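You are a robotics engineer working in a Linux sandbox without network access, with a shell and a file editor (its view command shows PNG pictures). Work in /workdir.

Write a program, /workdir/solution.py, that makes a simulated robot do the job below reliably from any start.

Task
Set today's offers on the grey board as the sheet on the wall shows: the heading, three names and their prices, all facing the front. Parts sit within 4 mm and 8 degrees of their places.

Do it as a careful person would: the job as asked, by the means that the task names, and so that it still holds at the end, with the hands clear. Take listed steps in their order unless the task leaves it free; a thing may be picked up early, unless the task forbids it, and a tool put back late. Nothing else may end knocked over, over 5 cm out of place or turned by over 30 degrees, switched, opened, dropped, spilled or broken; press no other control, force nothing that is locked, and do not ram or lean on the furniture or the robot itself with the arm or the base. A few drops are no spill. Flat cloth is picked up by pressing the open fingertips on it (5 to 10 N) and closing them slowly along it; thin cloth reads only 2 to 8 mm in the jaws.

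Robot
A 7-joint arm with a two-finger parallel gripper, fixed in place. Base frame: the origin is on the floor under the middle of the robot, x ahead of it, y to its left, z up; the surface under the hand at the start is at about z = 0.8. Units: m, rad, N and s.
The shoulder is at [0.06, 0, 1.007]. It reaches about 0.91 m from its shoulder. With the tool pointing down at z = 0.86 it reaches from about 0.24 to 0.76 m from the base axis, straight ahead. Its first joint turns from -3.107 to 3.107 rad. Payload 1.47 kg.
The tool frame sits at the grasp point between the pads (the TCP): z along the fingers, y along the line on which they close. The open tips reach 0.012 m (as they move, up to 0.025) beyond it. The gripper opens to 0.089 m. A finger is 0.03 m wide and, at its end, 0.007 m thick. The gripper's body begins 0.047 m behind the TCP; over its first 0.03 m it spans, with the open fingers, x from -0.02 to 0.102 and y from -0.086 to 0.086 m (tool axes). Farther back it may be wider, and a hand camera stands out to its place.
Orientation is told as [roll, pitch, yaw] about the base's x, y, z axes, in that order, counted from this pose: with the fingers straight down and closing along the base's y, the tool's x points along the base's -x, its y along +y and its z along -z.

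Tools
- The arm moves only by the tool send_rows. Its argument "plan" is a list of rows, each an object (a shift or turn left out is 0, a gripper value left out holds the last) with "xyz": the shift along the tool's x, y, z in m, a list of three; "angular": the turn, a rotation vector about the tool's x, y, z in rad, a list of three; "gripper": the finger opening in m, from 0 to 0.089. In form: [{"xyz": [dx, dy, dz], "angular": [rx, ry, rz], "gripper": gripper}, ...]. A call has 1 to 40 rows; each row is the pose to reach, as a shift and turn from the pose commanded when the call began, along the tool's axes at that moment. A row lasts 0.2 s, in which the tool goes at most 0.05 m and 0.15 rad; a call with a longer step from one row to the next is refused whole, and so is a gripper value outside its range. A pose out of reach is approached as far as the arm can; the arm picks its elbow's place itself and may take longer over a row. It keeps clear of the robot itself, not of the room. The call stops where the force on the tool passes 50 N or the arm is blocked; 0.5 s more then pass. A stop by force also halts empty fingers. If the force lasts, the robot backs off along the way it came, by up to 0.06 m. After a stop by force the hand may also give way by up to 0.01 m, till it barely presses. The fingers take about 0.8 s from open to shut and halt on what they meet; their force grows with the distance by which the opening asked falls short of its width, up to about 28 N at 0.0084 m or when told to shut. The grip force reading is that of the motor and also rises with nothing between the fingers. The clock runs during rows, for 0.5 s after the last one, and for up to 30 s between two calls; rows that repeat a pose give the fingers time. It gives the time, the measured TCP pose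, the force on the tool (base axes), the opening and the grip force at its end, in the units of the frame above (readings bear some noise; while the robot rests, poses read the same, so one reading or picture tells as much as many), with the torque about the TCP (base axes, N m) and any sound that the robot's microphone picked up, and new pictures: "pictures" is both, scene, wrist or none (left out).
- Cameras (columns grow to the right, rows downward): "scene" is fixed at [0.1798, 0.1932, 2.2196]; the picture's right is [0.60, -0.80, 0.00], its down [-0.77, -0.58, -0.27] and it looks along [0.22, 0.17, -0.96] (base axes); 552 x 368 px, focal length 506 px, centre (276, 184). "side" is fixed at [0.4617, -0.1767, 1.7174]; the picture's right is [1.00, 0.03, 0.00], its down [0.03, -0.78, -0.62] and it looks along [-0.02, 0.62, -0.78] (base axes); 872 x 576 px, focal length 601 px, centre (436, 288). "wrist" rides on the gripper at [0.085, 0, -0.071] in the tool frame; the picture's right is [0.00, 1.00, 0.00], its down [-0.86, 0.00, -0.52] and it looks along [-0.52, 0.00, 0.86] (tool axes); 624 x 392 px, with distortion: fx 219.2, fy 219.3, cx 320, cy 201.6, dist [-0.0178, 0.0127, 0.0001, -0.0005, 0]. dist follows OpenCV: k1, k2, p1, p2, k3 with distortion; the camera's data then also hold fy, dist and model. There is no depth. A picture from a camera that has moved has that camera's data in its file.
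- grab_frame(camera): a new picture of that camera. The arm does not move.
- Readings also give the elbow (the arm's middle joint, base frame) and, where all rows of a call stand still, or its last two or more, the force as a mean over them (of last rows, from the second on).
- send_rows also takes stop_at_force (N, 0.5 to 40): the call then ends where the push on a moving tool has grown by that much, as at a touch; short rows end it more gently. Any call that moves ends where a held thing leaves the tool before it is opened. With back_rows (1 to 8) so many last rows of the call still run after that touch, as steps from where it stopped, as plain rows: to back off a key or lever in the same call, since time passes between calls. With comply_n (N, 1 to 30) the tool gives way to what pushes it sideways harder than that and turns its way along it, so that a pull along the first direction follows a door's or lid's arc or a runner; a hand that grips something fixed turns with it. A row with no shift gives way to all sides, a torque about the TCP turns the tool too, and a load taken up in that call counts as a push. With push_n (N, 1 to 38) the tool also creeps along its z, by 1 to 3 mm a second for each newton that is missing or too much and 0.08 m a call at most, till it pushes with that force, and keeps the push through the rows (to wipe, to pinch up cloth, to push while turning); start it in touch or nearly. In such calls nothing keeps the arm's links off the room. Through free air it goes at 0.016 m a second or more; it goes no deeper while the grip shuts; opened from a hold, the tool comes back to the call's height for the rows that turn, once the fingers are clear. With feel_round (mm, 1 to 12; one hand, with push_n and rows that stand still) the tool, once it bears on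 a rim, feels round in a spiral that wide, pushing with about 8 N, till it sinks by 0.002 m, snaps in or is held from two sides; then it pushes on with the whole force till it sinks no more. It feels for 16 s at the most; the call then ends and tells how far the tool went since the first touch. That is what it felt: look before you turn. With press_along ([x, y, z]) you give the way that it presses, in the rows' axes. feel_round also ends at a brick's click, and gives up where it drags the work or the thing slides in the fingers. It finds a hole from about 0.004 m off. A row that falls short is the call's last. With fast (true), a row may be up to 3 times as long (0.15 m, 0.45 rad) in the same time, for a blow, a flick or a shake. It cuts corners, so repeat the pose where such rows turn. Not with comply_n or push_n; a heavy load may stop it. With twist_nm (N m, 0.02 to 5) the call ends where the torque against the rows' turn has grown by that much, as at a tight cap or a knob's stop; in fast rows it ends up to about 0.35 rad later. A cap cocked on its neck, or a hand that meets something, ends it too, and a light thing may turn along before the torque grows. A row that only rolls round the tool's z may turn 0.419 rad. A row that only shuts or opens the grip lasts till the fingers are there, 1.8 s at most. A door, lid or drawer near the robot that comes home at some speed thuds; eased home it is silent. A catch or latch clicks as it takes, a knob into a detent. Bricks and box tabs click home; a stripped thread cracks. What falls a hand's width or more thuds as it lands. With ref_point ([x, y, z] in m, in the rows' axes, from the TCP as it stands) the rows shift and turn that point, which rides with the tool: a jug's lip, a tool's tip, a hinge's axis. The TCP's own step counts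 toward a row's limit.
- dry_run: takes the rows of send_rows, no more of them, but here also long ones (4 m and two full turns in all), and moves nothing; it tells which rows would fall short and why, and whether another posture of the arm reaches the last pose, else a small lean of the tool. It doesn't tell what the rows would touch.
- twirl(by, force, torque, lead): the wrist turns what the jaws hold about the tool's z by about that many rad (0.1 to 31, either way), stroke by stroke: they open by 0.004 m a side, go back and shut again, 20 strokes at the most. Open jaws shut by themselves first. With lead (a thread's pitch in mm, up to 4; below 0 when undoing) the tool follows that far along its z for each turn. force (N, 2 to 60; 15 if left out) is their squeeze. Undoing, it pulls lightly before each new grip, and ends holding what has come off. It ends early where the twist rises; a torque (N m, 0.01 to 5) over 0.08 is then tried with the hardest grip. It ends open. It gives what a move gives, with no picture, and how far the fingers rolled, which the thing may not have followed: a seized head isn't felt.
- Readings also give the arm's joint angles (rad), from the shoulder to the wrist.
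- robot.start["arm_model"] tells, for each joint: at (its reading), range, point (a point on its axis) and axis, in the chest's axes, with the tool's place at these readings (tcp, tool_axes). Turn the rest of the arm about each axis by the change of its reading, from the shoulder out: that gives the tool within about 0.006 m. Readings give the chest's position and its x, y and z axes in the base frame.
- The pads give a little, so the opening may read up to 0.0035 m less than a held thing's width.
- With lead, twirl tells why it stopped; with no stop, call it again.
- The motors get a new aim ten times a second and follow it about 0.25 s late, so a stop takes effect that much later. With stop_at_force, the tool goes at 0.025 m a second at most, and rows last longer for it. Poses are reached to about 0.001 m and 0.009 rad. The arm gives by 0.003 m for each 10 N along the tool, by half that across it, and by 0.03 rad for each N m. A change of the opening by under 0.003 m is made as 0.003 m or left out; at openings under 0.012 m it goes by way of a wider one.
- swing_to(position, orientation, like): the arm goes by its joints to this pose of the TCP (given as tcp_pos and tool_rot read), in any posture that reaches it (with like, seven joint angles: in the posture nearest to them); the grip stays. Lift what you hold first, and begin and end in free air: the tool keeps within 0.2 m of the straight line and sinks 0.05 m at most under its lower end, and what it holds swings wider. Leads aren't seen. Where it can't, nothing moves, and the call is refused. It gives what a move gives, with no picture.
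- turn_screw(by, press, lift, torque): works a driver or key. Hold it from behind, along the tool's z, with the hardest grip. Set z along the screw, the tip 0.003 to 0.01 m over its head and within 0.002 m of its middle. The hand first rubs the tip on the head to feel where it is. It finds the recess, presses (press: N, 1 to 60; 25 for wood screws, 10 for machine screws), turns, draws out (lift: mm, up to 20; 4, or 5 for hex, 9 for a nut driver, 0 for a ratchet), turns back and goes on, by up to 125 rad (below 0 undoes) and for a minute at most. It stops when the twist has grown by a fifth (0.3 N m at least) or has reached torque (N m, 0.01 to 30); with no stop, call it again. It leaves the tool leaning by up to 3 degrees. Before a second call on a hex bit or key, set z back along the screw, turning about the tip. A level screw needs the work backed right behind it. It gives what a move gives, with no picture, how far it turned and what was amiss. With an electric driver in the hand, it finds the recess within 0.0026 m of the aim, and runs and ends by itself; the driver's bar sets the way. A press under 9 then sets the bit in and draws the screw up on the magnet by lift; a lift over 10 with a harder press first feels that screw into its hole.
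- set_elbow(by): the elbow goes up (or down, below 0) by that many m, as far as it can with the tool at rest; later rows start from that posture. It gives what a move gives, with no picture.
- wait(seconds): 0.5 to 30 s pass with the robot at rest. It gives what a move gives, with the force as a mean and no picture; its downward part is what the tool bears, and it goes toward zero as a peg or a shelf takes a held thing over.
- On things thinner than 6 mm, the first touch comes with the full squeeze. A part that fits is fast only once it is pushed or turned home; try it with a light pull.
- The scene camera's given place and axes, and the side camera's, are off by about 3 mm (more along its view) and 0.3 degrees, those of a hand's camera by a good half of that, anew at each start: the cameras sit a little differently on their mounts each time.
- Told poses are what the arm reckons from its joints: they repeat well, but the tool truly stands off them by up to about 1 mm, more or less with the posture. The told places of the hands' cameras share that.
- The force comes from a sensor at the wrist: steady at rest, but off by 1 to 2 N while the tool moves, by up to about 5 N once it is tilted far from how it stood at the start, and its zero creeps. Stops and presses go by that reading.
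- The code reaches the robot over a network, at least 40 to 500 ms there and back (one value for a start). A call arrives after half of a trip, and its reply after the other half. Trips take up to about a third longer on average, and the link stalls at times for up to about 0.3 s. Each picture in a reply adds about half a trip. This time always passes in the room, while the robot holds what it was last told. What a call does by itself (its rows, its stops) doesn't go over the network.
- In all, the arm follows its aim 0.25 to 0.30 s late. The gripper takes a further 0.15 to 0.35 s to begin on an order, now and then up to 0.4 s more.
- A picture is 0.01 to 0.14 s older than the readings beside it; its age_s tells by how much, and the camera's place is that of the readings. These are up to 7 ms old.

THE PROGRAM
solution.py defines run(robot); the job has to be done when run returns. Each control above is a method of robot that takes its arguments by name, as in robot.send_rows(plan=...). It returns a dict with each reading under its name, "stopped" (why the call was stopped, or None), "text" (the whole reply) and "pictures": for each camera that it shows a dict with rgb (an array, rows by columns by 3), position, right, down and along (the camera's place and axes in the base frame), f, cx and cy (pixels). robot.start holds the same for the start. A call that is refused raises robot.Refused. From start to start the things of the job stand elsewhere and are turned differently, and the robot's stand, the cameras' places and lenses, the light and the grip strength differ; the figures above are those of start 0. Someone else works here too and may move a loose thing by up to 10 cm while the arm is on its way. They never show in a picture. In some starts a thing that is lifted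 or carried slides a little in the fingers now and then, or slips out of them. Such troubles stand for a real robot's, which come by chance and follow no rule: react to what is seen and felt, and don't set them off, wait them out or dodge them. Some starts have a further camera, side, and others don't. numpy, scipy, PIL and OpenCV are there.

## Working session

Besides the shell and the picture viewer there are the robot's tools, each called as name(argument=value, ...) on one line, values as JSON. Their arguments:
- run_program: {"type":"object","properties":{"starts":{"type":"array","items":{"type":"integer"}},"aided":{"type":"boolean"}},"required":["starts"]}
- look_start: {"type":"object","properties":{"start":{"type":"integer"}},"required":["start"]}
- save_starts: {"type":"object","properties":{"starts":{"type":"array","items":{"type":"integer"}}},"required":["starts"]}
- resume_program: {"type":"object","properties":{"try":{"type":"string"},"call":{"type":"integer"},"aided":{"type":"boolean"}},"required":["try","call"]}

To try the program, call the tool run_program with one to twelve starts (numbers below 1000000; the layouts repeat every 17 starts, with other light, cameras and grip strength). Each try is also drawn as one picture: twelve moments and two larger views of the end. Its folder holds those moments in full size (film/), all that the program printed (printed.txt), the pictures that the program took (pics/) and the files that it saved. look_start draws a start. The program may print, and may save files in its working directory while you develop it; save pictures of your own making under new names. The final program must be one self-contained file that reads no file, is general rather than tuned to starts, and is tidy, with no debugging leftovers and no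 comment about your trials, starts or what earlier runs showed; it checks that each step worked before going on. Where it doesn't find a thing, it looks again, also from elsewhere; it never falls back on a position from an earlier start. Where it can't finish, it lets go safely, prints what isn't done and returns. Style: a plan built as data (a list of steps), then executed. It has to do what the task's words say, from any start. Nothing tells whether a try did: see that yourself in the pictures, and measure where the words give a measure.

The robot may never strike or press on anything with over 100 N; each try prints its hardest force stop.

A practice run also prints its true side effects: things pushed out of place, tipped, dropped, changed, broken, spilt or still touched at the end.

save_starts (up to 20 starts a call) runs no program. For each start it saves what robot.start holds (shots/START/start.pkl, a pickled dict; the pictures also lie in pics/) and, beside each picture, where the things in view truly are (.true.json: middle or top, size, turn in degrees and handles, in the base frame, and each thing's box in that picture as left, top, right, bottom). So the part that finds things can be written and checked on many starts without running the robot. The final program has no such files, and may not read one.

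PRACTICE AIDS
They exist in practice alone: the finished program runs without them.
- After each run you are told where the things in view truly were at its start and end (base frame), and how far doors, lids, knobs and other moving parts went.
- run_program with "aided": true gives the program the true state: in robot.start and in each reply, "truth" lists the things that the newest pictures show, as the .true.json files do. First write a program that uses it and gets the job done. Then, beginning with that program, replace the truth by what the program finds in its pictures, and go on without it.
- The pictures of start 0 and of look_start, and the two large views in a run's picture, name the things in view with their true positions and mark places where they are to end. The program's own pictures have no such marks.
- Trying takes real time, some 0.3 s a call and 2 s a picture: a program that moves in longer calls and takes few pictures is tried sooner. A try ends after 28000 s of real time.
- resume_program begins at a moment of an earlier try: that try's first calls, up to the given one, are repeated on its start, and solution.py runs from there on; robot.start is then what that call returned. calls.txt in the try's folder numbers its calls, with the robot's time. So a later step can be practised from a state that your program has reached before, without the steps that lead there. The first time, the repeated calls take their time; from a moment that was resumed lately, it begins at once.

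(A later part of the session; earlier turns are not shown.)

```bash
cd /workdir && cat src/p40_loose.py src/p45_regrasp.py
```

```text
# ---------------------------------------------------------------- finding a part that has fallen

@dataclass
class Box:
    """A solid by its middle, its axes and its half sizes. A part's front is its -y side, its top +z."""
    centre: np.ndarray
    axes: np.ndarray
    half: np.ndarray
    kind: str = "part"

    @classmethod
    def on(cls, rack, low, high, kind):
        return cls(rack.world(np.add(low, high) / 2), rack.axes, np.subtract(high, low) / 2, kind)

    def points(self, counts=(2, 2, 2)):
        spread = np.meshgrid(*(np.linspace(-size, size, count) for size, count in zip(self.half, counts)))
        return self.centre + np.stack(spread, -1).reshape(-1, 3) @ self.axes.T


class Room:
    """All that is known to stand in the room, as boxes and as a map of heights."""
    CELL, CELLS = 0.001, 1400

    def __init__(self, board, holders, wall, loose=()):
        self.board = board
        front, side = COUNTER_FRONT, COUNTER_SIDE
        self.boxes = [Box.on(board, (-side, front + DOOR_EDGE, -0.8), (side, wall, 0.0), "counter"),
                      Box.on(board, (-side, front, -0.8), (side, front + DOOR_EDGE, 0.0), "other"),
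                      Box.on(board, (-0.7, wall, -0.8), (0.7, 0.7, 1.0), "other"),
                      Box.on(board, (-0.7, -0.7, -0.8), (-side - 0.02, wall, 0.17), "other"), *loose]
        for rack in [board] + holders:
            self.boxes += [Box.on(rack, *block, "board" if rack is board else "holder") for block in rack.blocks]
            for slot, (x, y, rim, length) in enumerate(rack.slots):
                half = np.array([length + SLOT_PLAY, THICK + SLOT_PLAY, 0.0002]) / 2
                self.boxes.append(Box.on(rack, (x, y, rim) - half, (x, y, rim) + half, "slot"))
                if slot in rack.parts:
                    self.boxes.append(Box.on(rack, *rack.part_box(slot), "part"))
        self.heights = np.zeros((self.CELLS, self.CELLS), np.float32)
        for box in sorted(self.boxes, key=lambda box: box.centre[2] + box.half[2]):
            top = box.centre[2] + box.half[2] - SLOT_DEPTH * (box.kind == "slot")
            cv2.fillConvexPoly(self.heights, cv2.convexHull(self.cells(box.points())), float(top))

    def cells(self, points):
        cells = self.board.local(points)[..., :2] / self.CELL + self.CELLS / 2
        return np.round(cells).astype(np.int32).clip(0, self.CELLS - 1)

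    def grown(self, margin):
        """The room with all things wider by the margin (or narrower, below 0)."""
        room, size = copy.copy(self), 2 * int(round(abs(margin) / self.CELL)) + 1
        room.heights = (cv2.dilate if margin > 0 else cv2.erode)(self.heights, np.ones((size, size), np.uint8))
        return room

    def clearance(self, points):
        cells = self.cells(points)
        return points[..., 2] - self.heights[cells[..., 1], cells[..., 0]]

    def clear_height(self, poses, points):
        """How high the TCP has to be for these points of the hand to pass over all but the wall."""
        gaps = [self.clearance(pose.pos + points @ pose.frame.T) for pose in poses]
        return max(pose.pos[2] - gap[gap > -0.4].min(initial=1.0) for pose, gap in zip(poses, gaps))

    def draw(self, view):
        """For each pixel: how far the known room is, and the number of the box's side that shows there."""
        rows, columns = view.rgb.shape[:2]
        pixels = np.dstack(np.meshgrid(np.arange(columns), np.arange(rows))).reshape(-1, 1, 2)
        flat = cv2.undistortPoints((pixels - view.centre) / view.focal, np.eye(3), view.dist)
        rays = unit(np.insert(flat, 2, 1.0, axis=2) @ view.axes).reshape(rows, columns, 3)
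        depth, label = np.full((rows, columns), 9.0), np.full((rows, columns), 3)
        for number, box in enumerate(self.boxes):
            left, top = np.floor(view.project(box.points()).min(0)).astype(int).clip(0) * (box.half.max() < 0.2)
            right, bottom = np.ceil(view.project(box.points()).max(0)).astype(int).clip(0) + 2 + 999 * (box.half.max() >= 0.2)
            window = np.s_[top:bottom, left:right]
            way, eye = rays[window] @ box.axes + 1e-12, (view.pos - box.centre) @ box.axes
            enter, leave = (-np.sign(way) * box.half - eye) / way, ((np.sign(way) * box.half - eye) / way).min(2)
            hit = (0 < enter.max(2)) & (enter.max(2) < np.minimum(leave, depth[window]))
            depth[window][hit], label[window][hit] = enter.max(2)[hit], 3 * number + enter.argmax(2)[hit]
        return depth, label


def edge_directions(picture):
    """For each of twelve directions, the pixels on a sharp edge that runs about that way."""
    opponent = unit(np.array([[1, 1, 1], [1, 0, -1], [1, -2, 1]], np.float32))
    smooth = cv2.GaussianBlur(picture @ opponent.T, (0, 0), 0.9)
    dx, dy = (cv2.Sobel(smooth, cv2.CV_32F, 1 - k, k, scale=125) for k in (0, 1))
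    light, steepness = smooth[..., 0], np.hypot(dx, dy)
    bands = np.array_split(np.argsort(light.ravel()), 10)
    levels = [light.ravel()[band].mean() for band in bands]
    grains = np.minimum.accumulate([np.percentile(steepness.reshape(-1, 3)[band], 30, axis=0) for band in bands])
    least = np.dstack([np.interp(light, levels, np.maximum(3.5 * grain, 8.0)) for grain in grains.T])
    dx, dy, steepness = dx / least, dy / least, (steepness / least).max(2).astype(np.float32)
    edges = cv2.Canny((100 * dx).astype(np.int16), (100 * dy).astype(np.int16), 100, 150, L2gradient=True) > 0
    edges &= cv2.morphologyEx(steepness, cv2.MORPH_TOPHAT, np.ones((5, 5), np.uint8)) > 0.7
    doubled = np.angle(((dy - 1j * dx) ** 2).sum(2))
    return [edges & (np.abs(wrap(doubled - k * np.pi / 6)) < 0.6) for k in range(12)]


def distance_to(mask):
    return cv2.distanceTransform((~mask).astype(np.uint8), cv2.DIST_L2, 5)


class Clues:
    """What a view shows that the known room does not explain: edges, and patches of the part's colour."""

    def __init__(self, view, room, part):
        self.view = view
        self.depth, label = room.draw(view)
        kinds = np.array([box.kind for box in room.boxes])[label // 3]
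        patch = self.colour_patch(part, kinds, label % 3 == 2)
        screened = (distance_to(patch > 0) < 5) & (part.length > TILE)
        blind = ((kinds == "part") & ~screened) | (kinds == "other") | ((kinds == "counter") & (label != 2))
        blind |= view.hand_mask()
        blind[[0, -1]] = blind[:, [0, -1]] = True
        self.open = distance_to(blind) > 2.5
        shades = np.random.default_rng(0).random((label.max() + 1, 3), np.float32)
        seen, known = edge_directions(np.log(view.rgb + 0.08)), edge_directions(shades[label])
        fresh = self.open & (distance_to(kinds == "slot") > 0)
        self.any_gaps = np.array([distance_to(edges) for edges in seen])
        self.gaps = np.array([distance_to(edges & fresh & (distance_to(old) > 2.5)) for edges, old in zip(seen, known)])
        self.patch = patch * self.open

    def colour_patch(self, part, kinds, level):
        """1 where the part's colour shows, -1 where another does, and between where the view cannot tell."""
        rgb = cv2.GaussianBlur(self.view.rgb, (0, 0), 0.8)
        colour = np.median(part.face.reshape(-1, 3), 0)
        hue_gap = np.abs(rgb / rgb.sum(2, keepdims=True) - colour / colour.sum()).sum(2)
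        if part.length > TILE:
            alike = cv2.morphologyEx((hue_gap < 0.2).astype(np.uint8), cv2.MORPH_CLOSE, np.ones((7, 7), np.uint8))
            return 2.0 * alike - 1
        light, treads = rgb.mean(2), level & (kinds == "board")
        grey = np.percentile(light[treads], 80) if treads.any() else 0.5
        sure = (light > 1.35 * grey) | ((distance_to(kinds != "holder") > 2) & (light > 0.5 * grey))
        sure &= distance_to(kinds == "counter") > 2
        return np.where(hue_gap > 0.16, -1.0, np.where(sure, 1.0, -0.3 * (kinds != "counter")))

    def pixels(self, points):
        """Rows and columns of the points, and which of them the view can tell about."""
        size = np.array(self.open.shape[::-1])
        columns, rows = np.moveaxis(np.round(self.view.project(points)).astype(int).clip(0, size - 1), -1, 0)
        near = np.linalg.norm(points - self.view.pos, axis=-1) < self.depth[rows, columns] + 0.003
        return rows, columns, self.open[rows, columns] & near

    def hint(self, points):
        """How much there is to be explained near each point."""
        rows, columns, clear = self.pixels(points)
        busy = cv2.GaussianBlur(10.0 * (self.gaps.min(0) == 0) * (self.patch > -1) + 2 * self.patch.clip(0), (0, 0), 10)
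        return np.where(clear, np.minimum(busy[rows, columns], 1.0), 0.2)

    def support(self, centres, axes, half, slack):
        """How well boxes at these places agree with the view: the sum over points, and their number."""
        ends = np.array([(x, y, z) for y in (-1, 1) for x, z in ((0, -1), (0, 1), (-1, 0), (1, 0))])
        along = np.abs(ends[:, ::-1]) * [1, 0, 1]
        rim = ends[:, None] + np.linspace(-0.8, 0.8, 5)[:, None] * along[:, None]

        def placed(points):
            return self.pixels(centres[:, None, None] + np.einsum("nij,ekj->neki", axes, points, optimize=True))
        rows, columns, clear = placed(rim * (half - 0.0003))
        eye = np.einsum("nji,nj->ni", axes, self.view.pos - centres)
        clear &= (eye[:, None] * ends > half).any(2)[..., None]
        slant = np.arctan2(rows[..., -1] - rows[..., 0], columns[..., -1] - columns[..., 0])
        at = np.round(slant * 12 / np.pi).astype(int)[..., None] % 12, rows, columns
        on_edge = sum(0.5 / (1 + (gaps[at] / slack) ** 2) for gaps in (self.gaps, self.any_gaps))
        rows, columns, seen = placed(rim[:, ::2] * (half - 0.001 - 0.0005 * slack))
        inside = seen * np.minimum(self.patch[rows, columns], 0.4 * slack)
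        return (clear * (on_edge - 0.35)).sum((1, 2)) + 0.6 * inside.sum((1, 2)), clear.sum((1, 2))


def find_loose(part, views, room, around, radius, seed=0):
    """The box of a part that lies about somewhere in the views, and how sure that is (1 is perfect)."""
    chance = np.random.default_rng(seed)
    half = np.array([part.length, THICK, HEIGHT]) / 2
    clues, narrow, wide = [Clues(view, room, part) for view in views], room.grown(-0.001), room.grown(0.002)
    corners = Box(np.zeros(3), np.eye(3), half).points((5, 2, 5))

    def merit(centres, axes, slack):
        body = centres[:, None] + np.einsum("nij,kj->nki", axes, corners)
        sunk = np.minimum(-narrow.clearance(body).min(1), 0.012 / slack ** 2)
        afloat = np.minimum(wide.clearance(body).min(1), 0.012)
        unreal = (np.maximum(sunk, afloat) - 0.0012 * slack).clip(0)
        return sum(each.support(centres, axes, half, slack)[0] for each in clues) - 500 * len(views) * unreal

    ground = grid(around, *room.board.axes.T[:2], 2 * radius, 2 * radius, 0.004).reshape(-1, 3)
    ground = ground - room.clearance(ground)[:, None] * UP
    places = (ground[:, None] + np.arange(0.004, 0.045, 0.005)[:, None] * UP).reshape(-1, 3)
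    places = places[np.abs(places[:, 2] - COUNTER_Z - 0.07) < 0.08]
    hints = np.exp(np.mean([np.log(each.hint(places) + 0.02) for each in clues], 0)) ** 5
    count = 40000
    centres = places[chance.choice(len(places), count, p=hints / hints.sum())] + chance.normal(0, 0.002, (count, 3))
    upright = Rotation.from_matrix(np.array([np.roll(np.eye(3), k, 0) for k in chance.integers(0, 3, count)]))
    leaning = Rotation.from_rotvec(chance.normal(0, 0.5, (count, 3)) * (chance.random((count, 1)) < 0.5))
    axes = (leaning * Rotation.from_euler("z", chance.uniform(0, np.pi, count)) * upright).as_matrix()
    for k, slot in enumerate(box for box in room.boxes if box.kind == "slot"):
        centres[k], axes[k] = slot.centre + (HEIGHT / 2 - SLOT_DEPTH) * UP, slot.axes
    if part.box:
        centres[-100:], axes[-100:] = part.box.centre + chance.normal(0, 0.001, (100, 3)), part.box.axes
    for keep, slack, rounds in ((2500, 4.0, 10), (800, 3.0, 20), (250, 2.0, 40), (60, 1.3, 80), (15, 1.0, 120)):
        merits = merit(centres, axes, slack)
        best = np.argsort(-merits)[:keep]
        centres, axes, merits = centres[best], axes[best], merits[best]
        for _ in range(rounds):
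            stride = 0.0005 * slack * chance.lognormal(0, 0.8, (keep, 1))
            new_centres = centres + stride * chance.normal(size=(keep, 3))
            swing = 1.5 * stride * chance.normal(size=(keep, 3)) / np.hypot(np.roll(half, 1), np.roll(half, 2))
            new_axes = axes @ Rotation.from_rotvec(swing).as_matrix()
            new_merits = merit(new_centres, new_axes, slack)
            better = new_merits > merits
            centres[better], axes[better], merits[better] = new_centres[better], new_axes[better], new_merits[better]
    best = merits.argmax()
    points = sum(each.support(centres, axes, half, 1.0)[1][best] for each in clues)
    return levelled(Box(centres[best], axes[best], half), room), merits[best] / (0.65 * points + 15)


def levelled(box, room):
    """The box set flat on what is under it, if it very nearly lies so."""
    upward = np.abs(box.axes[2]).argmax()
    axis = box.axes[:, upward] * np.sign(box.axes[2, upward])
    righting = unit(np.cross(axis, UP)) * np.arccos(min(axis[2], 1.0))
    flat = replace(box, axes=Rotation.from_rotvec(righting).as_matrix() @ box.axes)
    gap = room.grown(-0.001).clearance(flat.points((5, 3, 5))).min()
    flat.centre = flat.centre - gap * UP
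    return flat if np.abs(flat.points() - box.points()).max() < 0.003 else box


def facing(part, box, views, room):
    """The box turned so that its front and top are the part's, and whether the lettering was seen."""
    def agreement(axes):
        middle = box.centre + axes @ [0, -THICK / 2, SLOT_DEPTH / 2]
        points = grid(middle, axes[:, 0], axes[:, 2], part.length, HEIGHT - SLOT_DEPTH, 0.0006)
        found = []
        for view in views:
            sight = points + np.linspace(0.004, 0.12, 30)[:, None, None, None] * unit(view.pos - points)
            clear = view.shows(points) & (room.clearance(sight).min(0) > 0)
            clear = distance_to(np.pad(~clear[1:-1, 1:-1], 1, constant_values=True)) > 5
            if unit(view.pos - middle) @ -axes[:, 1] > 0.25 and clear.mean() > 0.4:
                seen, known = (clear * strokes(picture[..., 1], 2.0) for picture in (view.sample(points), part.face))
                match = cv2.matchTemplate(np.pad(seen, 4), known, cv2.TM_CCORR).max()
                found.append(match / (np.linalg.norm(seen) * np.linalg.norm(known) + 1e-9))
        return max(found, default=0.5)
    turns = [box.axes * signs for signs in ((1, 1, 1), (-1, -1, 1), (-1, 1, -1), (1, -1, -1))]
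    scores = [agreement(axes) + 0.01 * axes[2, 2] for axes in turns]
    return replace(box, axes=turns[np.argmax(scores)]), max(scores) > 0.6


# ---------------------------------------------------------------- standing a fallen part up again

def tip_reach(opening):
    """How far the fingertips stand beyond the TCP."""
    return np.sqrt(0.055 ** 2 - (opening / 2 - 0.009) ** 2) - 0.03


def hand_points(shut, opening):
    """Points on the hand in its own frame, over all that the fingers pass between two openings."""
    fingers = [(x, side * y, back - tip_reach(shut)) for side in (-1, 1) for x in np.linspace(-0.015, 0.015, 5)
               for back in (0, 0.005, 0.01, 0.017, 0.025, 0.034, 0.044, 0.055)
               for y in np.linspace(shut / 2, opening / 2 + 0.007 + 0.4 * back, 3)]
    width = 0.056 + 0.35 * opening
    body = [(x, y, 0.036 + 0.15 * abs(y)) for x in np.linspace(-0.021, 0.021, 5) for y in np.linspace(-width, width, 15)]
    camera = [(x, y, 0.052) for x in np.linspace(-0.107, -0.03, 8) for y in np.linspace(-0.055, 0.055, 11)]
    camera += [(-0.11, y, z) for y in np.linspace(-0.055, 0.055, 11) for z in (0.07, 0.09, 0.11)]
    wrist = [(0.043 * np.cos(angle), 0.056 * np.sin(angle), z) for angle in np.linspace(0, 2 * np.pi, 16, endpoint=False)
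             for z in np.arange(0.075, 0.16, 0.012)]
    wrist += [(0.06 * np.cos(angle), 0.06 * np.sin(angle), z) for angle in np.linspace(0, 2 * np.pi, 12, endpoint=False)
              for z in np.arange(0.17, 0.31, 0.035)]
    return np.array(fingers + body + camera + wrist)


def cramp(place, back):
    """How cramped the arm is with the TCP here and the wrist in this direction from it: 0 is easy, 1 too much."""
    return max(0.0, 0.35 - np.linalg.norm(place + TOOL_LENGTH * back - SHOULDER)) / 0.1


def turns_left(half, up):
    """How many quarter turns in the hand a part needs when this axis of it points up."""
    if up[2]:
        return 0 if up[2] > 0 else 2
    return 2 if up[1] and 2 * half[0] > WIDE_OPEN else 1


@dataclass
class Grasp:
    """A way to take a fallen part. 'held' is the part in the hand's frame.

    'up' is the part's axis that is to point up when it is put down, or None if it can go to the board.
    """
    cost: float
    pose: Pose
    held: Box
    width: float
    opening: float
    margin: float
    up: np.ndarray = None

    def fits(self, pose, room):
        points = pose.pos + hand_points(self.width, self.opening) @ pose.frame.T
        in_reach = pose.spare_reach() > 0.004 and cramp(pose.pos, pose.frame[:, 2]) < 1
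        return in_reach and room.clearance(points).min() > 0.0005

    def part_at(self, pose):
        return Box(pose.pos + pose.frame @ self.held.centre, pose.frame @ self.held.axes, self.held.half)

    def stand_off(self, pose):
        """The pose from which the open fingers slide over the part."""
        way = unit(pose.frame[2] * [1, 0, 1])
        ahead = (self.held.points() @ way).max() - (hand_points(self.width, self.opening)[:240] @ way).min()
        return pose.plus((ahead + 0.008) * pose.frame @ way)


def hand_frames(box):
    """The hand's frames in which the pads lie on two opposite sides of the box, with the width between."""
    for across in range(3):
        one, other = box.axes[:, (across + 1) % 3], box.axes[:, (across + 2) % 3]
        for sign, angle in product((1, -1), np.radians(np.arange(0, 360, 7.5))):
            y, z = sign * box.axes[:, across], np.cos(angle) * one + np.sin(angle) * other
            if 2 * box.half[across] < 0.07 and z[2] > np.cos(MOST_LEAN):
                yield across, np.column_stack([np.cross(y, z), y, z])


def grasps(box, front_known, room):
    """All ways to take a fallen part that keep clear of the room, the most useful first."""
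    rooms = {margin: room.grown(margin) for margin in (0.004, 0.001)}
    pad = np.array([(x, 0, z) for x in np.arange(-0.014, 0.015, 0.002) for z in np.arange(0.001, 0.03, 0.002)])
    found = []
    for across, frame in hand_frames(box):
        pose = Pose.of(box.centre, frame @ TOOL_DOWN, 0.0)
        yaw = wound(box.centre, pose.yaw, WRIST_RANGE - 0.5 * np.arccos(min(frame[2, 2], 1.0)))
        if abs(wrap(yaw - pose.yaw)) > 1e-6:
            continue
        width, axes = 2 * box.half[across], frame.T @ box.axes
        extent = np.abs(axes) @ box.half
        tips = np.array([(x, 0, extent[2] - depth) for x in np.linspace(-1, 1, 11) * extent[0]
                         for depth in np.arange(0.005, 0.04, 0.001)])
        area = 4e-6 * (np.abs((tips[:, None] + pad) @ axes) < box.half).all(2).sum(1)
        tips, area = tips[area > 3.5e-5], area[area > 3.5e-5]
        tcps = tips + tip_reach(width) * UP
        for margin, grown in rooms.items():
            opening = width + 0.004 + 2.5 * margin
            hand = hand_points(width, opening)
            free = grown.clearance(box.centre + (tcps @ frame.T)[:, None] + hand @ frame.T).min(1) > 0.0008
            costs = (0.4 * (margin < 0.002) + 0.5 * (1 - frame[2, 2]) + 0.004 / np.sqrt(area)
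                     + 2 * np.linalg.norm(tips, axis=1) + 0.5 * cramp(box.centre, frame[:, 2]))
            choices = [(up, 2 * turns_left(box.half, up) + 0.5 * (1 - (axes @ up)[2]),
                        (tcps @ axes @ up + (hand @ axes @ up).min() > 0.0008 - np.abs(up) @ box.half))
                       for up in np.vstack([np.eye(3), -np.eye(3)]) if (axes @ up)[2] > np.cos(MOST_LEAN)]
            if front_known and across == 1 and axes[2, 2] > 0.999:
                choices.append((None, -3.0, (np.abs(tips[:, 0]) < 0.001) & (tips[:, 2] > 0.0005) & (tips[:, 2] < 0.008)))
            for up, cost, allowed in choices:
                for k in [k for k in np.argsort(costs) if free[k] and allowed[k]][:1]:
                    found.append(Grasp(cost + costs[k], Pose(box.centre + frame @ tcps[k], yaw, pose.roll, pose.pitch),
                                       Box(-tcps[k], axes, box.half), width, opening, margin, up))
    for grasp in sorted(found, key=lambda grasp: grasp.cost):
        way = grasp.stand_off(grasp.pose).pos - grasp.pose.pos
        if all(grasp.fits(grasp.pose.plus(share * way), rooms[grasp.margin]) for share in np.linspace(0, 1, 5)):
            yield grasp


def resting_poses(grasp, room):
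    """The poses that put the held part down on the free counter so that the next grasp gets it further."""
    held, board, wide = grasp.held, room.board, room.grown(0.006)
    up, turns = held.axes @ grasp.up, turns_left(held.half, grasp.up)
    pitch, height = np.arctan2(-up[0], up[2]), np.abs(grasp.up) @ held.half
    across = turn("y", pitch) @ held.axes[:, np.abs(grasp.up).argmin()]
    found = []
    for wish in board.yaw - np.arctan2(across[1], across[0]) + np.radians(np.arange(0, 360, 30)):
        for rank, (x, y) in enumerate(FREE_SPOTS):
            centre = board.world([x, y, height])
            pose = Pose(centre, wound(centre, wish, WRIST_RANGE - 0.5 * abs(pitch)), 0.0, pitch)
            pose = pose.plus(-pose.frame @ held.centre)
            box = grasp.part_at(pose)
            if abs(wrap(pose.yaw - wish)) < 1e-6 and grasp.fits(pose, wide) \
                    and wide.clearance(box.points((9, 3, 5))).min() > -0.001:
                next_ups = ([box.axes[:, 0]], [box.axes[:, 2]], [box.axes[:, 0], -box.axes[:, 0]])[turns]
                next_cost = min(bool(turns) * cramp(centre, unit(way + UP)) + 0.2 * (way @ board.axes[:, 1]) ** 2
                                for way in next_ups)
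                found.append((cramp(pose.pos, pose.frame[:, 2]) + next_cost + 0.03 * rank
                              + 0.02 * abs(pose.yaw - grasp.pose.yaw), pose))
                break
    for _, pose in sorted(found, key=lambda entry: entry[0])[:5]:
        after = next(grasps(grasp.part_at(pose), True, room), None)
        if after and (after.up is None or turns_left(held.half, after.up) < turns):
            yield pose
```

```bash
cd /workdir && sed -n 1,300p src/p50_job.py
```

```text
# ---------------------------------------------------------------- the job

@dataclass(eq=False)
class Part:
    """A plate or a tile. It stands in a rack's slot, or else is about at 'place' or was found as 'box'."""
    length: float
    face: np.ndarray
    rack: Rack
    slot: int
    place: np.ndarray = None
    box: Box = None

    @property
    def half(self):
        return np.array([self.length, THICK, HEIGHT]) / 2

    def lose(self, place):
        """Notes that the part is no longer in a slot, but somewhere near this place."""
        if self.rack:
            del self.rack.parts[self.slot]
        self.rack, self.box, self.place = None, None, np.array([place[0], place[1], COUNTER_Z])


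@dataclass
class Step:
    what: str
    action: object
    arguments: tuple = ()


def slot_name(slot):
    if slot < 4:
        return f"name {slot}" if slot else "the heading"
    return f"digit {(slot - 4) % 3 + 1} of price {(slot - 4) // 3 + 1}"


class Job:
    def __init__(self, robot):
        self.arm = Arm(robot)
        self.board = self.wall = self.fields = self.grip = None
        self.holders, self.parts, self.views, self.wanted = [], [], [], []

    # ------------------------------------------------------------ the plans

    def survey_plan(self):
        return [Step("find the board", self.find_board),
                Step("check the hand camera against the board", self.calibrate),
                Step("read the sheet", self.read_sheet),
                Step("look over the left holder", self.survey_holder, (-1,)),
                Step("look over the right holder", self.survey_holder, (1,)),
                Step("pair the sheet's fields with parts", self.choose_parts)]

    def work_plan(self):
        return [Step(f"set {slot_name(slot)}", self.set_part, (part, slot)) for slot, part in enumerate(self.wanted)]

    def closing_plan(self):
        return ([Step("slide a holder back", self.put_back, (holder,)) for holder in self.holders]
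                + [Step("make the board agree with the sheet", self.check_board)])

    # ------------------------------------------------------------ getting about

    def room(self, without=None):
        loose = [part.box for part in self.parts if part.box and part is not without]
        return Room(self.board, self.holders, self.wall, loose)

    def side(self, point):
        return 1 if self.board.local(point)[0] > 0 else -1

    def forward_to(self, pose, line):
        """The pose, moved away from the wall till it is no farther back than this line of the board's frame."""
        return pose.plus(-max(0.0, self.board.local(pose.pos)[1] - line) * self.board.axes[:, 1])

    def way_to(self, goal, start=None, held=None, room=None):
        """Poses that lead up, across and down to the goal. The wrist turns level and well clear of the wall."""
        stops = [start or self.arm.pose, goal]
        if abs(goal.yaw - stops[0].yaw) > 0.5:
            stops[1:1] = [self.forward_to(pose.level(), -0.02) for pose in stops]
        height = 0.0 if held else SAFE_Z
        if self.wall:
            points = hand_points(0.0, WIDE_OPEN)
            if held:
                width = 2 * np.abs(held.axes[1]) @ held.half
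                points = np.vstack([hand_points(width, width), held.points((9, 2, 4))])
            path = stops[:1] + in_steps(stops, 0.015, 0.1)
            height = max(height, 0.012 + (room or self.room()).grown(0.012).clear_height(path, points))
        return [pose.at_least(height).within_reach(0.005 if held else 0.015) for pose in stops] + [goal]

    def look_from(self, rack, place, yaw, pitch=0.0, **options):
        """The view from a place and with a gaze that are given in a rack's frame."""
        goal = self.arm.camera_at(rack.world(place), rack.yaw + yaw, pitch)
        return self.arm.look(*self.way_to(goal), grip=WIDE_OPEN, **options)

    def mind_elbow(self):
        if self.arm.askew:
            place = SHOULDER + 0.32 * unit((self.board.origin - SHOULDER) * [1, 1, 0]) + 0.1 * UP
            self.arm.go(*self.way_to(Pose(place, wound(place, self.arm.pose.yaw, 2.0))))
            self.arm.straighten()
            log("straightened", self.arm.reply["joint angles"])

    def grasp_pose(self, rack, slot, above=0.0):
        """The pose for the part in a slot, with the hand camera on the side away from the board."""
        pos = rack.rim(slot) + (GRIP_HEIGHT - SLOT_DEPTH + above) * UP
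        return Pose(pos, wound(pos, rack.yaw - np.pi * (self.side(pos) > 0)))

    # ------------------------------------------------------------ the survey

    def find_board(self):
        arm = self.arm
        for bearing in (None, 0.6, 0.0, -0.6, 1.2):
            if bearing is not None:
                place = np.array([0.4 * np.cos(bearing), 0.4 * np.sin(bearing), 1.15])
                arm.look(arm.pose.at_least(1.1), Pose(place, wound(place, bearing - np.pi / 2)), pictures="both")
            self.views = [arm.view("scene"), arm.view()]
            score, place, yaw = spot_board(self.views)
            if score < 0.25:
                continue
            self.board = Rack(BOARD_SLOTS, BOARD_BLOCKS, place, yaw)
            self.views.append(self.look_from(self.board, (-0.085, -0.1, 0.35), 0.0, pictures="both"))
            self.board, _, share = fit_rack(self.board, self.views[-1:], (8, 5, 3, 2), (0.01, 0.01, 0.003, 0.03))
            log("board", score, share)
            if share > 0.7:
                self.views.append(arm.view("scene"))
                return
        raise Trouble("the board was not found")

    def calibrate(self):
        """Finds how the hand camera sits on its mount from views of the board from four sides."""
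        views = [self.look_from(self.board, *station) for station in (
            ((0.07, -0.02, 0.25), -np.pi), ((0.0, 0.03, 0.26), -np.pi / 2), ((-0.07, -0.02, 0.25), 0.0),
            ((-0.06, -0.14, 0.24), np.pi / 2 - 0.45, -0.3))]
        self.board, self.arm.camera_error, share = fit_rack(
            self.board, views + self.views[2:3], (5, 3, 2, 2), (0.01, 0.01, 0.001, 0.03),
            camera_spread=(0.003,) * 3 + (0.004,) * 3)
        log("cal", share, self.board.origin, np.degrees(self.board.yaw), self.arm.camera_error * 1000)
        if share < 0.7:
            raise Trouble("the views of the board do not agree")

    def read_sheet(self):
        views = []
        for place in ((-0.05, -0.12, 0.40), (-0.17, -0.14, 0.42), (0.05, -0.17, 0.44), (-0.1, -0.2, 0.36)):
            views.append(self.look_from(self.board, place, np.pi / 2 - 0.45, -0.85))
            if len(views) > 1:
                wall = wall_distance(views[-2:], self.board)
                self.fields = read_sheet(views, self.board, wall)
                if self.fields:
                    self.wall = wall
                    return
        raise Trouble("the sheet could not be read")

    def locate_holder(self, side, kinds):
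        """Looks for the holder on one side of the board. kinds: the racks that it may be."""
        views = self.views
        for aside, forward in ((0.08, 0.02), (0.03, 0.09), (0.12, -0.02), (0.0, 0.0)):
            _, place, yaw = spot_holder(views, self.board, side)
            rough = Rack([], [], place - 0.018 * UP, yaw)
            top = self.look_from(rough, (aside * side, -forward, 0.27), -np.pi * (side > 0), pictures="both")
            views = [top, self.arm.view("scene")]
            _, place, yaw = spot_holder(views, self.board, side)
            fits = [fit_rack(replace(kind, origin=place - 0.018 * UP, yaw=yaw), [top], (8, 5, 3, 2),
                             (0.01, 0.01, 0.001, 0.05), with_parts=True) for kind in kinds]
            holder, _, share = max(fits, key=lambda fit: fit[2])
            log("holder", side, np.array([fit[2] for fit in fits]), holder.origin, np.degrees(holder.yaw))
            if share > 0.7:
                self.views = views + self.views
                return holder
        raise Trouble("a holder was not found")

    def survey_holder(self, side):
        kinds = [Rack(slots, blocks, None, 0.0, dict.fromkeys(range(len(slots))))
                 for slots, blocks in ((PLATE_SLOTS, PLATE_BLOCKS), (TILE_SLOTS, TILE_BLOCKS))]
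        for _ in range(3):
            self.mind_elbow()
            holder = self.locate_holder(side, kinds)
            views = [self.look_from(holder, (0, y, 0.17), np.pi / 2, -0.35) for y in (-0.17, -0.055)]
            holder, _, share = fit_rack(holder, views + self.views[:1], (3, 2), (0.001, 0.001, 0.001, 0.005),
                                        with_parts=True)
            log("fronts", share, holder.origin[2] * 1000)
            if share > 0.8:
                break
        else:
            raise Trouble("the parts in a holder could not be made out")
        for slot in holder.parts:
            holder.parts[slot] = Part(holder.slots[slot][3], face_of(holder, slot, views), holder, slot)
        self.holders.append(holder)
        self.parts += holder.parts.values()

    def choose_parts(self):
        scores = np.array([[likeness(wanted, part.face) if part.length == slot[3] else -9.0 for part in self.parts]
                           for wanted, slot in zip(self.fields, BOARD_SLOTS)])
        slots, chosen = linear_sum_assignment(scores, maximize=True)
        log("scores", chosen, scores[slots, chosen])
        if len(slots) < len(BOARD_SLOTS) or scores[slots, chosen].min() < 0.7:
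            raise Trouble("a field has no part like it")
        self.wanted = [self.parts[k] for k in chosen]

    # ------------------------------------------------------------ taking from a holder

    def shortfall(self, holder, slot):
        """How far the holder has to come forward for the hand to get at this slot."""
        for pull in np.arange(0, 0.2, 0.004):
            pose = self.grasp_pose(holder, slot, 0.064).plus(-pull * self.board.axes[:, 1])
            if pose.spare_reach() > 0.008 and self.wall - self.board.local(pose.pos)[1] > WALL_ROOM:
                break
        return pull

    def relocate(self, holder):
        side = self.side(holder.origin)
        self.views = [self.look_from(self.board, (0.2 * side, -0.1, 0.35), -np.pi * (side > 0), pictures="both"),
                      self.arm.view("scene")]
        found = self.locate_holder(side, [holder])
        holder.origin[:2], holder.yaw = found.origin[:2], found.yaw

    def close_on(self, holder, slot):
        """Grips the part in a slot. If it is not where it had been, finds the holder anew and returns False."""
        arm = self.arm
        view = arm.look(*self.way_to(self.grasp_pose(holder, slot, 0.045)), grip=AJAR)
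        fitted, _, share = fit_rack(holder, [view], (8, 5, 3, 2), (0.004, 0.004, 0.00005, 0.03), with_parts=True)
        log("hover", slot, round(share, 2), (fitted.origin - holder.origin) @ holder.axes * 1000)
        if share > 0.6:
            holder.origin, holder.yaw = fitted.origin, fitted.yaw
            if arm.move(self.grasp_pose(holder, slot, 0.03), self.grasp_pose(holder, slot), guard=4):
                arm.go(grip=0.0)
                if abs(arm.opening - THICK) < 0.004:
                    return True
            log("grip failed", arm.reply["stopped"], arm.opening)
            self.let_go()
        self.relocate(holder)
        return False

    def let_go(self):
        arm = self.arm
        arm.move(grip=min(max(arm.opening, THICK) + 0.012, WIDE_OPEN))
        self.grip = None
        arm.move(arm.pose.plus(0.045 * arm.pose.frame[:, 2]).within_reach(0.002), step=0.025)

    def slide(self, holder, shift):
        """Slides a holder over the counter by a part that stands in it."""
        ends = [holder, replace(holder, origin=holder.origin + shift)]
        handle = min(holder.parts, key=lambda slot: (max(self.shortfall(end, slot) for end in ends),
                                                     abs(holder.slots[slot][0]), abs(holder.slots[slot][1])))
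        if self.close_on(holder, handle):
            start = self.arm.pose
            self.arm.move(start.plus(shift), guard=15)
            moved = (self.arm.pose.pos - start.pos) * [1, 1, 0]
            holder.origin, holder.slid = holder.origin + moved, holder.slid + moved
            log("slid", holder.slid @ self.board.axes * 1000, self.arm.reply["stopped"])
            self.let_go()

    def take(self, part):
        holder, misses = part.rack, 0
        for _ in range(6):
            if self.shortfall(holder, part.slot) > 0:
                pull = max(self.shortfall(holder, other.slot) for other in self.wanted if other.rack is holder)
                self.slide(holder, -(pull + 0.006) * self.board.axes[:, 1])
            elif self.close_on(holder, part.slot):
                self.grip = Grip(-GRIP_HEIGHT * UP, self.side(self.arm.pose.pos) > 0)
                part.lose(self.arm.pose.pos)
                self.carry(*(self.arm.pose.plus(height * UP) for height in (0.006, 0.016, 0.035, 0.064)))
                return
            elif (misses := misses + 1) == 3:
                part.lose(holder.rim(part.slot))
                break
        raise Trouble("the part could not be taken")

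    def put_back(self, holder):
        for _ in range(3):
            if np.linalg.norm(holder.slid) > 0.01:
                self.slide(holder, -holder.slid)
        if np.linalg.norm(holder.slid) > 0.01:
            raise Trouble("the holder would not slide")

    # ------------------------------------------------------------ taking a part that has fallen

    def look_round(self, centre, yaw, height):
        """Views of a place from four sides, from this height or as low as the things around it allow."""
        arm, room, views, poses = self.arm, self.room().grown(0.02), [], []
        for gaze in yaw + np.pi / 2 * np.arange(4):
            pose = arm.camera_at(centre + turn("z", gaze) @ [-0.09, 0.0, height], gaze)
            camera_back = -0.11 * np.sin(pose.yaw - self.board.yaw)
            pose = self.forward_to(pose, self.wall - 0.11 - max(0.0, camera_back - 0.04))
            pose = pose.at_least(0.015 + room.clear_height([pose], hand_points(WIDE_OPEN, WIDE_OPEN)))
            poses.append(pose.within_reach())
        poses.sort(key=lambda pose: pose.yaw)
        for pose in poses[::1 if arm.pose.yaw < np.mean([pose.yaw for pose in poses]) else -1]:
            try:
                views.append(arm.look(*self.way_to(pose), grip=WIDE_OPEN))
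            except Trouble:
                log("look failed")
                continue
        if len(views) < 2:
            raise Trouble("the place could not be looked at")
        return views

    def spot(self, part, place, seed):
        """Looks for a fallen part from high over a place."""
        views = self.look_round(place, self.board.yaw, 0.26)
        for holder in self.holders:
            fitted, _, share = fit_rack(holder, views, (5, 3, 2), (0.002, 0.002, 0.0001, 0.01), with_parts=True)
```

```bash
cd /workdir && sed -n 300,560p src/p50_job.py; cat dev_tail.py dev_drop.py dev_collect.py dev_cases.py tchain.py summ.py
```

```text
            fitted, _, share = fit_rack(holder, views, (5, 3, 2), (0.002, 0.002, 0.0001, 0.01), with_parts=True)
            if share > 0.6:
                holder.origin, holder.yaw = fitted.origin, fitted.yaw
        part.box, merit = find_loose(part, views, self.room(part), place, 0.2, seed)
        log("rough", merit, describe(self, part))

    def search(self, part):
        """Looks for a fallen part till close views bear out where it was thought. Tells if its front was seen."""
        places = [part.place, part.place, self.board.world([*FREE_SPOTS[0], 0]), self.board.origin]
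        places += [holder.origin for holder in self.holders]
        self.arm.move(self.arm.pose.at_least(SAFE_Z).within_reach(0.005))
        for count in range(9):
            self.mind_elbow()
            if not part.box and not places:
                break
            if not part.box:
                self.spot(part, places.pop(0), count)
            thought, room = part.box, self.room(part)
            level = thought.axes[:, np.abs(thought.axes[2]).argmin()]
            views = self.look_round(thought.centre, np.arctan2(level[1], level[0]) + 0.35, 0.15)
            part.box, merit = find_loose(part, views, room, thought.centre, 0.04 + part.length / 2, count)
            log("close", merit, describe(self, part))
            if merit < 0.12:
                part.box = None
            elif np.linalg.norm(part.box.centre - thought.centre) < 0.01:
                part.box, front_seen = facing(part, part.box, views, room)
                log("facing", front_seen, describe(self, part))
                return front_seen
        raise Trouble("the fallen part was not found")

    def make_room(self, part):
        """Slides the holder next to a fallen part a little away from the board."""
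        side = self.side(part.box.centre)
        outward = side * self.board.axes[:, 0]
        holder = next(holder for holder in self.holders if self.side(holder.origin) == side)
        if holder.slid @ outward > 0.03 or abs(self.board.local(part.box.centre)[0]) > 0.2:
            raise Trouble("the fallen part lies where the fingers cannot get at it")
        self.slide(holder, 0.02 * outward)

    def regrasps(self, part, front_seen):
        """The grasps of a fallen part that the arm can do, each with its way there and on to where it is put."""
        room, others = self.room(), self.room(part)
        for grasp in islice(grasps(part.box, front_seen, others), 60):
            there = self.way_to(grasp.stand_off(grasp.pose), room=room) + [grasp.pose]
            if grasp.up is None:
                if self.arm.reaches(there):
                    yield grasp, there, None
                continue
            for rest in islice(resting_poses(grasp, others), 3):
                onward = self.way_to(rest.plus(0.008 * UP), grasp.pose, grasp.held, others)
                if self.arm.reaches(there + onward + [rest, grasp.stand_off(rest)]):
                    yield grasp, there, onward + [rest]
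                    break

    def pick(self, grasp, there):
        """Grips a fallen part and lifts it a little. Returns False if it did not get hold of it."""
        arm = self.arm
        arm.go(*there[:-1], grip=grasp.opening)
        arm.move(there[-1], guard=4)
        log("pick", (arm.pose.pos - there[-1].pos) * 1000, arm.reply["ft_force"])
        if np.linalg.norm(arm.pose.pos - there[-1].pos) < 0.003:
            arm.move(grip=0.0)
            log("closed", arm.opening * 1000, arm.reply["ft_force"])
            if -0.005 < arm.opening - grasp.width < 0.002:
                arm.move(arm.pose.plus(0.012 * UP), step=0.004)
                return arm.opening > grasp.width - 0.005
            arm.move(grip=grasp.opening)
        arm.move(there[-2], guard=10)
        return False

    def put_down(self, part, grasp, onward):
        arm, rest = self.arm, onward[-1]
        self.carry(*onward[:-1], step=0.03)
        self.carry(rest.plus(-0.005 * UP), guard=2.5, step=0.002)
        log("put", (arm.pose.pos - rest.pos) * 1000, arm.reply["ft_force"], arm.opening * 1000)
        arm.move(grip=grasp.opening)
        arm.move(grasp.stand_off(arm.pose), step=0.015)
        part.lose(rest.pos)
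        part.box = grasp.part_at(rest)

    def recover(self, part):
        """Turns a fallen part over, grasp by grasp, till it can be taken by its upper edge, and takes it."""
        misses = 0
        for _ in range(10):
            front_seen = self.search(part)
            self.mind_elbow()
            choices = list(islice(self.regrasps(part, front_seen), 1 + misses))
            if not choices:
                self.make_room(part)
                continue
            grasp, there, onward = choices[-1]
            log("grasp", describe_grasp(grasp, onward))
            if not self.pick(grasp, there):
                misses += 1
                continue
            part.lose(self.arm.pose.pos)
            if onward is None:
                self.grip = Grip(grasp.held.centre - HEIGHT / 2 * UP, grasp.held.axes[1, 1] < 0)
                return
            self.put_down(part, grasp, [pose.at_least(self.arm.pose.pos[2]) for pose in onward[:1]] + onward[1:])
            misses = 0
        raise Trouble("the fallen part could not be stood up")

    # ------------------------------------------------------------ setting on the board

    def carry(self, *poses, **options):
        """A move with a part in the hand. With a guard it tells whether it ended without a touch."""
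        arm = self.arm
        done = arm.move(*poses, **options)
        if arm.opening < 0.003 or "left the tool" in (arm.reply["stopped"] or ""):
            log("DROP", arm.opening, arm.reply["stopped"], self.board.local(arm.pose.pos))
            raise Dropped("the part fell")
        if not done and "guard" not in options:
            raise Trouble(f"the arm did not get through ({arm.reply['stopped'] or 'it fell short'})")
        return done

    def over(self, board, slot, above):
        """The pose that holds the part's lower edge this far over a slot, leaning if the reach is short."""
        foot = board.rim(slot)
        yaw = wound(foot, board.yaw - np.pi * self.grip.reverse)
        for lean in np.radians(np.arange(0, 6.1, 0.5)) * np.cos(yaw - board.yaw):
            if self.grip.pose_for(foot + max(above, 0.0) * UP, yaw, lean).spare_reach() > 0.005:
                break
        return self.grip.pose_for(foot + above * UP, yaw, lean)

    def held_place(self):
        """The middle of the held part's lower edge and the part's axes."""
        pose = self.arm.measured()
        return pose.pos + pose.frame @ self.grip.offset, pose.frame @ self.grip.axes

    def bring(self, part, slot):
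        """Carries the held part to over its slot, with room for it to have slid down in the fingers."""
        held = Box(self.grip.offset + (HEIGHT / 2 - 0.004) * UP, self.grip.axes, part.half + 0.004 * UP)
        self.carry(*self.way_to(self.over(self.board, slot, 0.022), held=held)[:-1])

    def aim(self, part, slot):
        """Looks at the held part over its slot. Measures the grip and returns the board as seen from here."""
        arm, (x, y) = self.arm, BOARD_SLOTS[slot][:2]
        pose = self.over(self.board, slot, 0.009)
        if any(BOARD_SLOTS[other][1] == y and (BOARD_SLOTS[other][0] > x) == self.grip.reverse
               for other in self.board.parts):
            pose = pose.plus(0.038 * UP + 0.018 * self.board.axes[:, 1]).within_reach(0.003)
            self.carry(arm.pose.at_least(pose.pos[2]).within_reach(0.003))
        if not self.carry(pose, guard=4, hold=1, pictures="wrist"):
            self.carry(arm.pose.plus(0.008 * UP), hold=2, pictures="wrist")
        view = arm.view()
        arm.pose = Pose.of(*view.hand[:2], arm.pose.yaw)
        self.grip = fit_grip(view, part.length, self.grip)
        foot, axes = self.held_place()

        def behind_part(points, view):
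            return hidden((points - foot) @ axes, (view.pos - foot) @ axes, [part_block(part.length, 0.002)])
        board, _, share = fit_rack(self.board, [view], (4, 3, 2), (0.002, 0.002, 0.0001, 0.004),
                                   cover=behind_part, few=6)
        log("over", slot, share, (board.origin - self.board.origin) @ board.axes * 1000, "grip",
            (self.grip.offset + GRIP_HEIGHT * UP) * 1000, np.degrees([self.grip.tilt, self.grip.skew, arm.pose.roll]))
        if share < 0.5:
            raise Trouble("the board is not where it was")
        return board

    def insert(self, part, slot):
        def depth():
            return self.board.rim(slot)[2] - self.held_place()[0][2]

        for _ in range(4):
            board = self.aim(part, slot)
            ready, home = self.over(board, slot, 0.004), self.over(board, slot, -SLOT_DEPTH - 0.002)
            self.carry(ready.at_least(self.arm.pose.pos[2] - 0.005), ready, home, guard=5, step=0.003)
            log("depth", depth() * 1000, self.arm.reply["ft_force"])
            if depth() < 0.008:
                self.carry(home, guard=7, step=0.002)
                log("depth 2", depth() * 1000, self.arm.reply["ft_force"])
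            if depth() < 0.008:
                self.arm.feel_round()
                log("felt", depth() * 1000, self.arm.reply["ft_force"])
            if depth() > 0.008 and self.arm.opening > 0.003:
                return
            self.carry(self.arm.pose.plus(0.01 * UP))
        raise Trouble("the part does not go into its slot")

    def put_aside(self, part):
        """Stands what the hand holds on the free counter in front of the board."""
        arm, room = self.arm, self.room().grown(0.03)
        spot = max((self.board.world([x, y, 0.18]) for x, y in FREE_SPOTS), key=room.clearance)
        arm.move(*self.way_to(Pose(spot, wound(spot, self.board.yaw)), held=Box(-0.03 * UP, np.eye(3), part.half)))
        arm.move(Pose(arm.pose.pos * [1, 1, 0] + (COUNTER_Z + 0.02) * UP, *arm.pose.angles), guard=3)
        part.lose(arm.pose.pos)
        part.box = Box(part.place + HEIGHT / 2 * UP, self.board.axes, part.half)
        self.let_go()

    def set_part(self, part, slot):
        failures = 0
        for _ in range(8):
            try:
                self.mind_elbow()
                (self.take if part.rack else self.recover)(part)
                self.bring(part, slot)
                self.insert(part, slot)
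            except Dropped:
                part.lose(self.arm.pose.pos)
                self.grip = None
            except Trouble as trouble:
                log("TROUBLE", slot, trouble)
                if self.arm.holding:
                    self.put_aside(part)
                if (failures := failures + 1) == 3:
                    raise
            else:
                self.let_go()
                self.board.parts[slot], part.rack, part.slot = part, self.board, slot
                return
        raise Trouble("the part keeps falling")

    # ------------------------------------------------------------ the end

    def faults(self):
        """Looks at the board from the front. Returns the slots that do not show their field of the sheet."""
        self.mind_elbow()
        views = [self.look_from(self.board, (x, y, z), np.pi / 2, -0.35)
                 for x, y, z in ((0.05, -0.19, 0.19), (-0.04, -0.1, 0.24))]
        scores = [likeness(field, face_of(self.board, slot, views)) for slot, field in enumerate(self.fields)]
        log("final", np.array(scores))
        return [slot for slot, score in enumerate(scores) if score < 0.8]

    def check_board(self):
        faults = self.faults()
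        for slot in faults:
            part = self.wanted[slot]
            if part.rack is self.board:
                part.lose(self.board.rim(slot))
            attempt(Step(f"set {slot_name(slot)} anew", self.set_part, (part, slot)))
        if faults and (faults := self.faults()):
            raise Trouble("not right: " + ", ".join(map(slot_name, faults)))

    def withdraw(self):
        self.look_from(self.board, (-0.085, -0.12, 0.37), 0.0)


def attempt(step):
    """Runs a step. Says so if it did not work."""
    try:
        step.action(*step.arguments)
    except Trouble as trouble:
        print(f"Not done: {step.what} ({trouble}).")
        return False
    return True


def run(robot):
    job = Job(robot)
    if all(attempt(step) for step in job.survey_plan()):
        for step in job.work_plan() + job.closing_plan():
            attempt(step)
    else:
        print("Not done: the offers are not set.")
    if job.board:
        attempt(Step("move the hand clear", job.withdraw))


# ---- development harness (not part of the final program)
import pickle as _pickle, time as _time
np.set_printoptions(precision=3, suppress=True, linewidth=200)
_LOG = []
_REC = None
def log(*a):
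    line = f"[{len(_REC.log) - 1 if _REC else 0}] " + " ".join(f"{x:.3f}" if isinstance(x, (float, np.floating)) else str(x) for x in a)
    _LOG.append(line)
    if _ECHO: print(line)
_ECHO = False
def describe(job, part):
    b = part.box; s = f"at {np.round(job.board.local(b.centre) * 1000).astype(int)} up {np.round(b.axes[2], 2)}"
    tr = job.arm.reply.get('truth') or []
    tr = [t for t in (tr['things'] if isinstance(tr, dict) else tr) if abs(max(t['size']) - max(part.length, HEIGHT)) < 0.003]
    if tr:
        t = min(tr, key=lambda t: np.linalg.norm(b.centre - t['centre']))
        s += f" err {np.round((b.centre - t['centre']) @ job.board.axes * 1000, 1)} tilt {t['tilt']}"
    return s
def describe_grasp(g, onward):
    return (f"w{g.width*1000:.0f} m{g.margin*1000:.0f} r{np.degrees(g.pose.roll):.0f} p{np.degrees(g.pose.pitch):.0f} up {g.up}"
            + (f" >p{np.degrees(onward[-1].pitch):.0f}" if onward else ""))
class _Rec:
    def __init__(s, robot):
        s._r = robot; s.start = robot.start; s.Refused = robot.Refused; s.log = [('start', {}, s._strip(robot.start))]
    def _strip(s, r):
        r = dict(r); r['pictures'] = {c: {k: v for k, v in p.items() if k != 'rgb'} for c, p in (r.get('pictures') or {}).items()}
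        return r
    def __getattr__(s, n):
        f = getattr(s._r, n)
        def g(**kw):
            try: r = f(**kw)
            except s.Refused as e:
                s.log.append((n, kw, {'refused': str(e)})); raise
            s.log.append((n, kw, s._strip(r))); return r
        return g
_run = run
def run(robot):
    global _REC
    _REC = rec = _Rec(robot); t = _time.time(); _LOG.clear()
    try: _run(rec)
    finally:
        if not _ECHO:
            _pickle.dump(rec.log, open('rec.pkl', 'wb')); open('log.txt', 'w').write("\n".join(_LOG) + "\n")
        print('real s', round(_time.time() - t), 'cpu', round(_time.process_time()))

# ---- test-only: lets parts fall at random moments of the carry, to practise the recovery
import random as _random
_DROP_P = 0.3
_DROP_ROWS = (3, 22)
class _Dropper:
    def __init__(s, robot):
        s._r = robot; s.start = robot.start; s.Refused = robot.Refused
        s.rng = _random.Random(int(np.asarray(robot.start['pictures']['wrist']['rgb'], np.int64).sum()))
        s.left = None; s.armed = False
    def __getattr__(s, n): return getattr(s._r, n)
    def arm_once(s):
        s.left = s.rng.randint(*_DROP_ROWS) if s.rng.random() < _DROP_P else None
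    def send_rows(s, **kw):
        plan = kw['plan']
        if s.left is not None and ('stop_at_force' in kw or 'push_n' in kw or 'gripper' in plan[0]): s.left = None
        if s.left is not None:
            if s.left < len(plan):
                k = s.left; s.left = None
                rows = [dict(r, gripper=0.016) if i >= k else r for i, r in enumerate(plan[:k + 3])]
                s._r.send_rows(plan=rows, pictures='none')
                r = dict(s._r.send_rows(plan=[{'gripper': 0.0}], pictures=kw.get('pictures', 'none')))
                r['stopped'] = 'stopped in row 1: the held thing left the tool (test)'
                log('TESTDROP')
                return r
            s.left -= len(plan)
        return s._r.send_rows(**kw)
_take0 = Job.take
_carry0 = Job.carry
def _carry2(self, *poses, **o):
    if len(poses) == 4 and abs(poses[3].pos[2] - poses[0].pos[2] - 0.058) < 1e-6: self.arm.robot.arm_once()
    return _carry0(self, *poses, **o)
Job.carry = _carry2
_run1 = _run
class _Enough(BaseException): pass
_look0 = Arm.look
def _look(s, *a, **k):
    if len(_REC.log) > 650: raise _Enough()
    return _look0(s, *a, **k)
Arm.look = _look
def _run(robot):
    try: _run1(_Dropper(robot))
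    except _Enough: print('cut off by the test harness')

# ---- records the inputs of each search for offline work
_CASES = []; _JOB = []
_init0 = Job.__init__
def _init(s, r): _init0(s, r); _JOB[:] = [s]
Job.__init__ = _init
_view0 = Arm.view
def _view(s, camera="wrist"):
    v = _view0(s, camera); v.call = len(_REC.log) - 1; return v
Arm.view = _view
_find0 = find_loose
def find_loose(part, views, room, around, radius, *a, **k):
    job = _JOB[0]; rk = lambda r: dict(slots=r.slots, blocks=r.blocks, origin=r.origin.copy(), yaw=r.yaw, parts=dict.fromkeys(r.parts))
    bx = lambda b: (b.centre, b.axes, b.half) if b else None
    _CASES.append(dict(calls=[v.call for v in views], geo=[dict(pos=v.pos, axes=v.axes, hand=v.hand) for v in views], board=rk(job.board),
        holders=[rk(h) for h in job.holders], wall=job.wall, length=part.length, face=part.face, around=around, radius=radius, prior=bx(part.box),
        slot=job.wanted.index(part), loose=[bx(p.box) for p in job.parts if p.box and p is not part]))
    if not _ECHO: _pickle.dump(_CASES, open('cases.pkl', 'wb'))
    return _find0(part, views, room, around, radius, *a, **k)
from cs import *
def desc(g): return f"w{g.width*1000:.0f}m{g.margin*1000:.0f} r{np.degrees(g.pose.roll):.0f} p{np.degrees(g.pose.pitch):.0f} c{cramp(g.pose.pos,g.pose.frame[:,2]):.1f}"
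def chain(box,room):
    t=time.time(); s=f"{np.round(room.board.local(box.centre)*1000).astype(int)} up{np.round(box.axes[2],1)}:"
    for n in range(6):
        for g in islice(grasps(box,True,room),60):
            put=None if g.up is None else next(resting_poses(g,room),None)
            if g.up is None or put: break
        else: s+=' STUCK'; break
        s+=' | '+desc(g)
        if g.up is None: s+=' done'; break
        box=g.part_at(put)
        s+=f" >p{np.degrees(put.pitch):.0f} y{np.degrees(put.yaw-room.board.yaw):.0f} c{cramp(put.pos,put.frame[:,2]):.1f}"
    return s+f' {time.time()-t:.0f}s'
if __name__=='__main__':
  for c in cases(sys.argv[1]):
    if c['name'].split('/')[1] in sys.argv[2:]:
        views,room,part,truth=build(c); part.box=Box(*c['prior']) if c['prior'] else None
        box,m=find_loose(part,views,room,c['around'],c['radius']); box,_=facing(part,box,views,room)
        print(c['name'],chain(box,room),flush=True)
        if c['name'].endswith('.16/130'):
            for L in (NAME,HEADING):
                print(chain(Box(room.board.world([0,-0.16,0.004]),room.board.axes@turn('x',np.pi/2),np.array([L,THICK,HEIGHT])/2),room))
import sys,glob,re
for d in sorted(glob.glob(sys.argv[1])):
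    out=[]
    for l in open(d+'/log.txt'):
        m=re.match(r'\[(\d+)\] (\w+) ?(.*)',l)
        if not m: continue
        i,k,r=m.groups()
        e=re.search(r'err \[(.*?)\]',r); e=f"e{sum(float(v)**2 for v in e[1].split()[:2])**.5:.0f}" if e else ''
        if k=='TESTDROP': test=i
        elif k=='DROP': out.append(f"\n  [{i}]{'drop' if 'test' in r else 'SLIP'}")
        elif k=='rough': out.append(f"R{r[1:4]}{e}{re.sub(' +',' ',re.search(r'at (.*?]) up (.*?])',r)[0][3:])}")
        elif k=='close': out.append(f"c{r[1:4]}{e}")
        elif k=='facing': out[-1]+='F' if r.startswith('True') else 'f'
        elif k=='grasp': out.append('<'+re.sub(r' up (\[.*\]|None)','',r)+'>')
        elif k=='pick' and not r.startswith('[0. 0. 0.]'): out.append('TOUCH'+r.split(']')[0])
        elif k in('TROUBLE','look','grip'): out.append(f"\n  [{i}]{k} {r}")
        elif k=='felt': out.append('felt')
        elif k=='over' and float(r.split()[1])<0.8: out.append(f"[{i}]share{r.split()[1]}")
        elif k=='final': out.append('\n  final min '+str(min(float(v) for v in r.strip('[] \n').split())))
    print(d[5:],i,' '.join(out))
```

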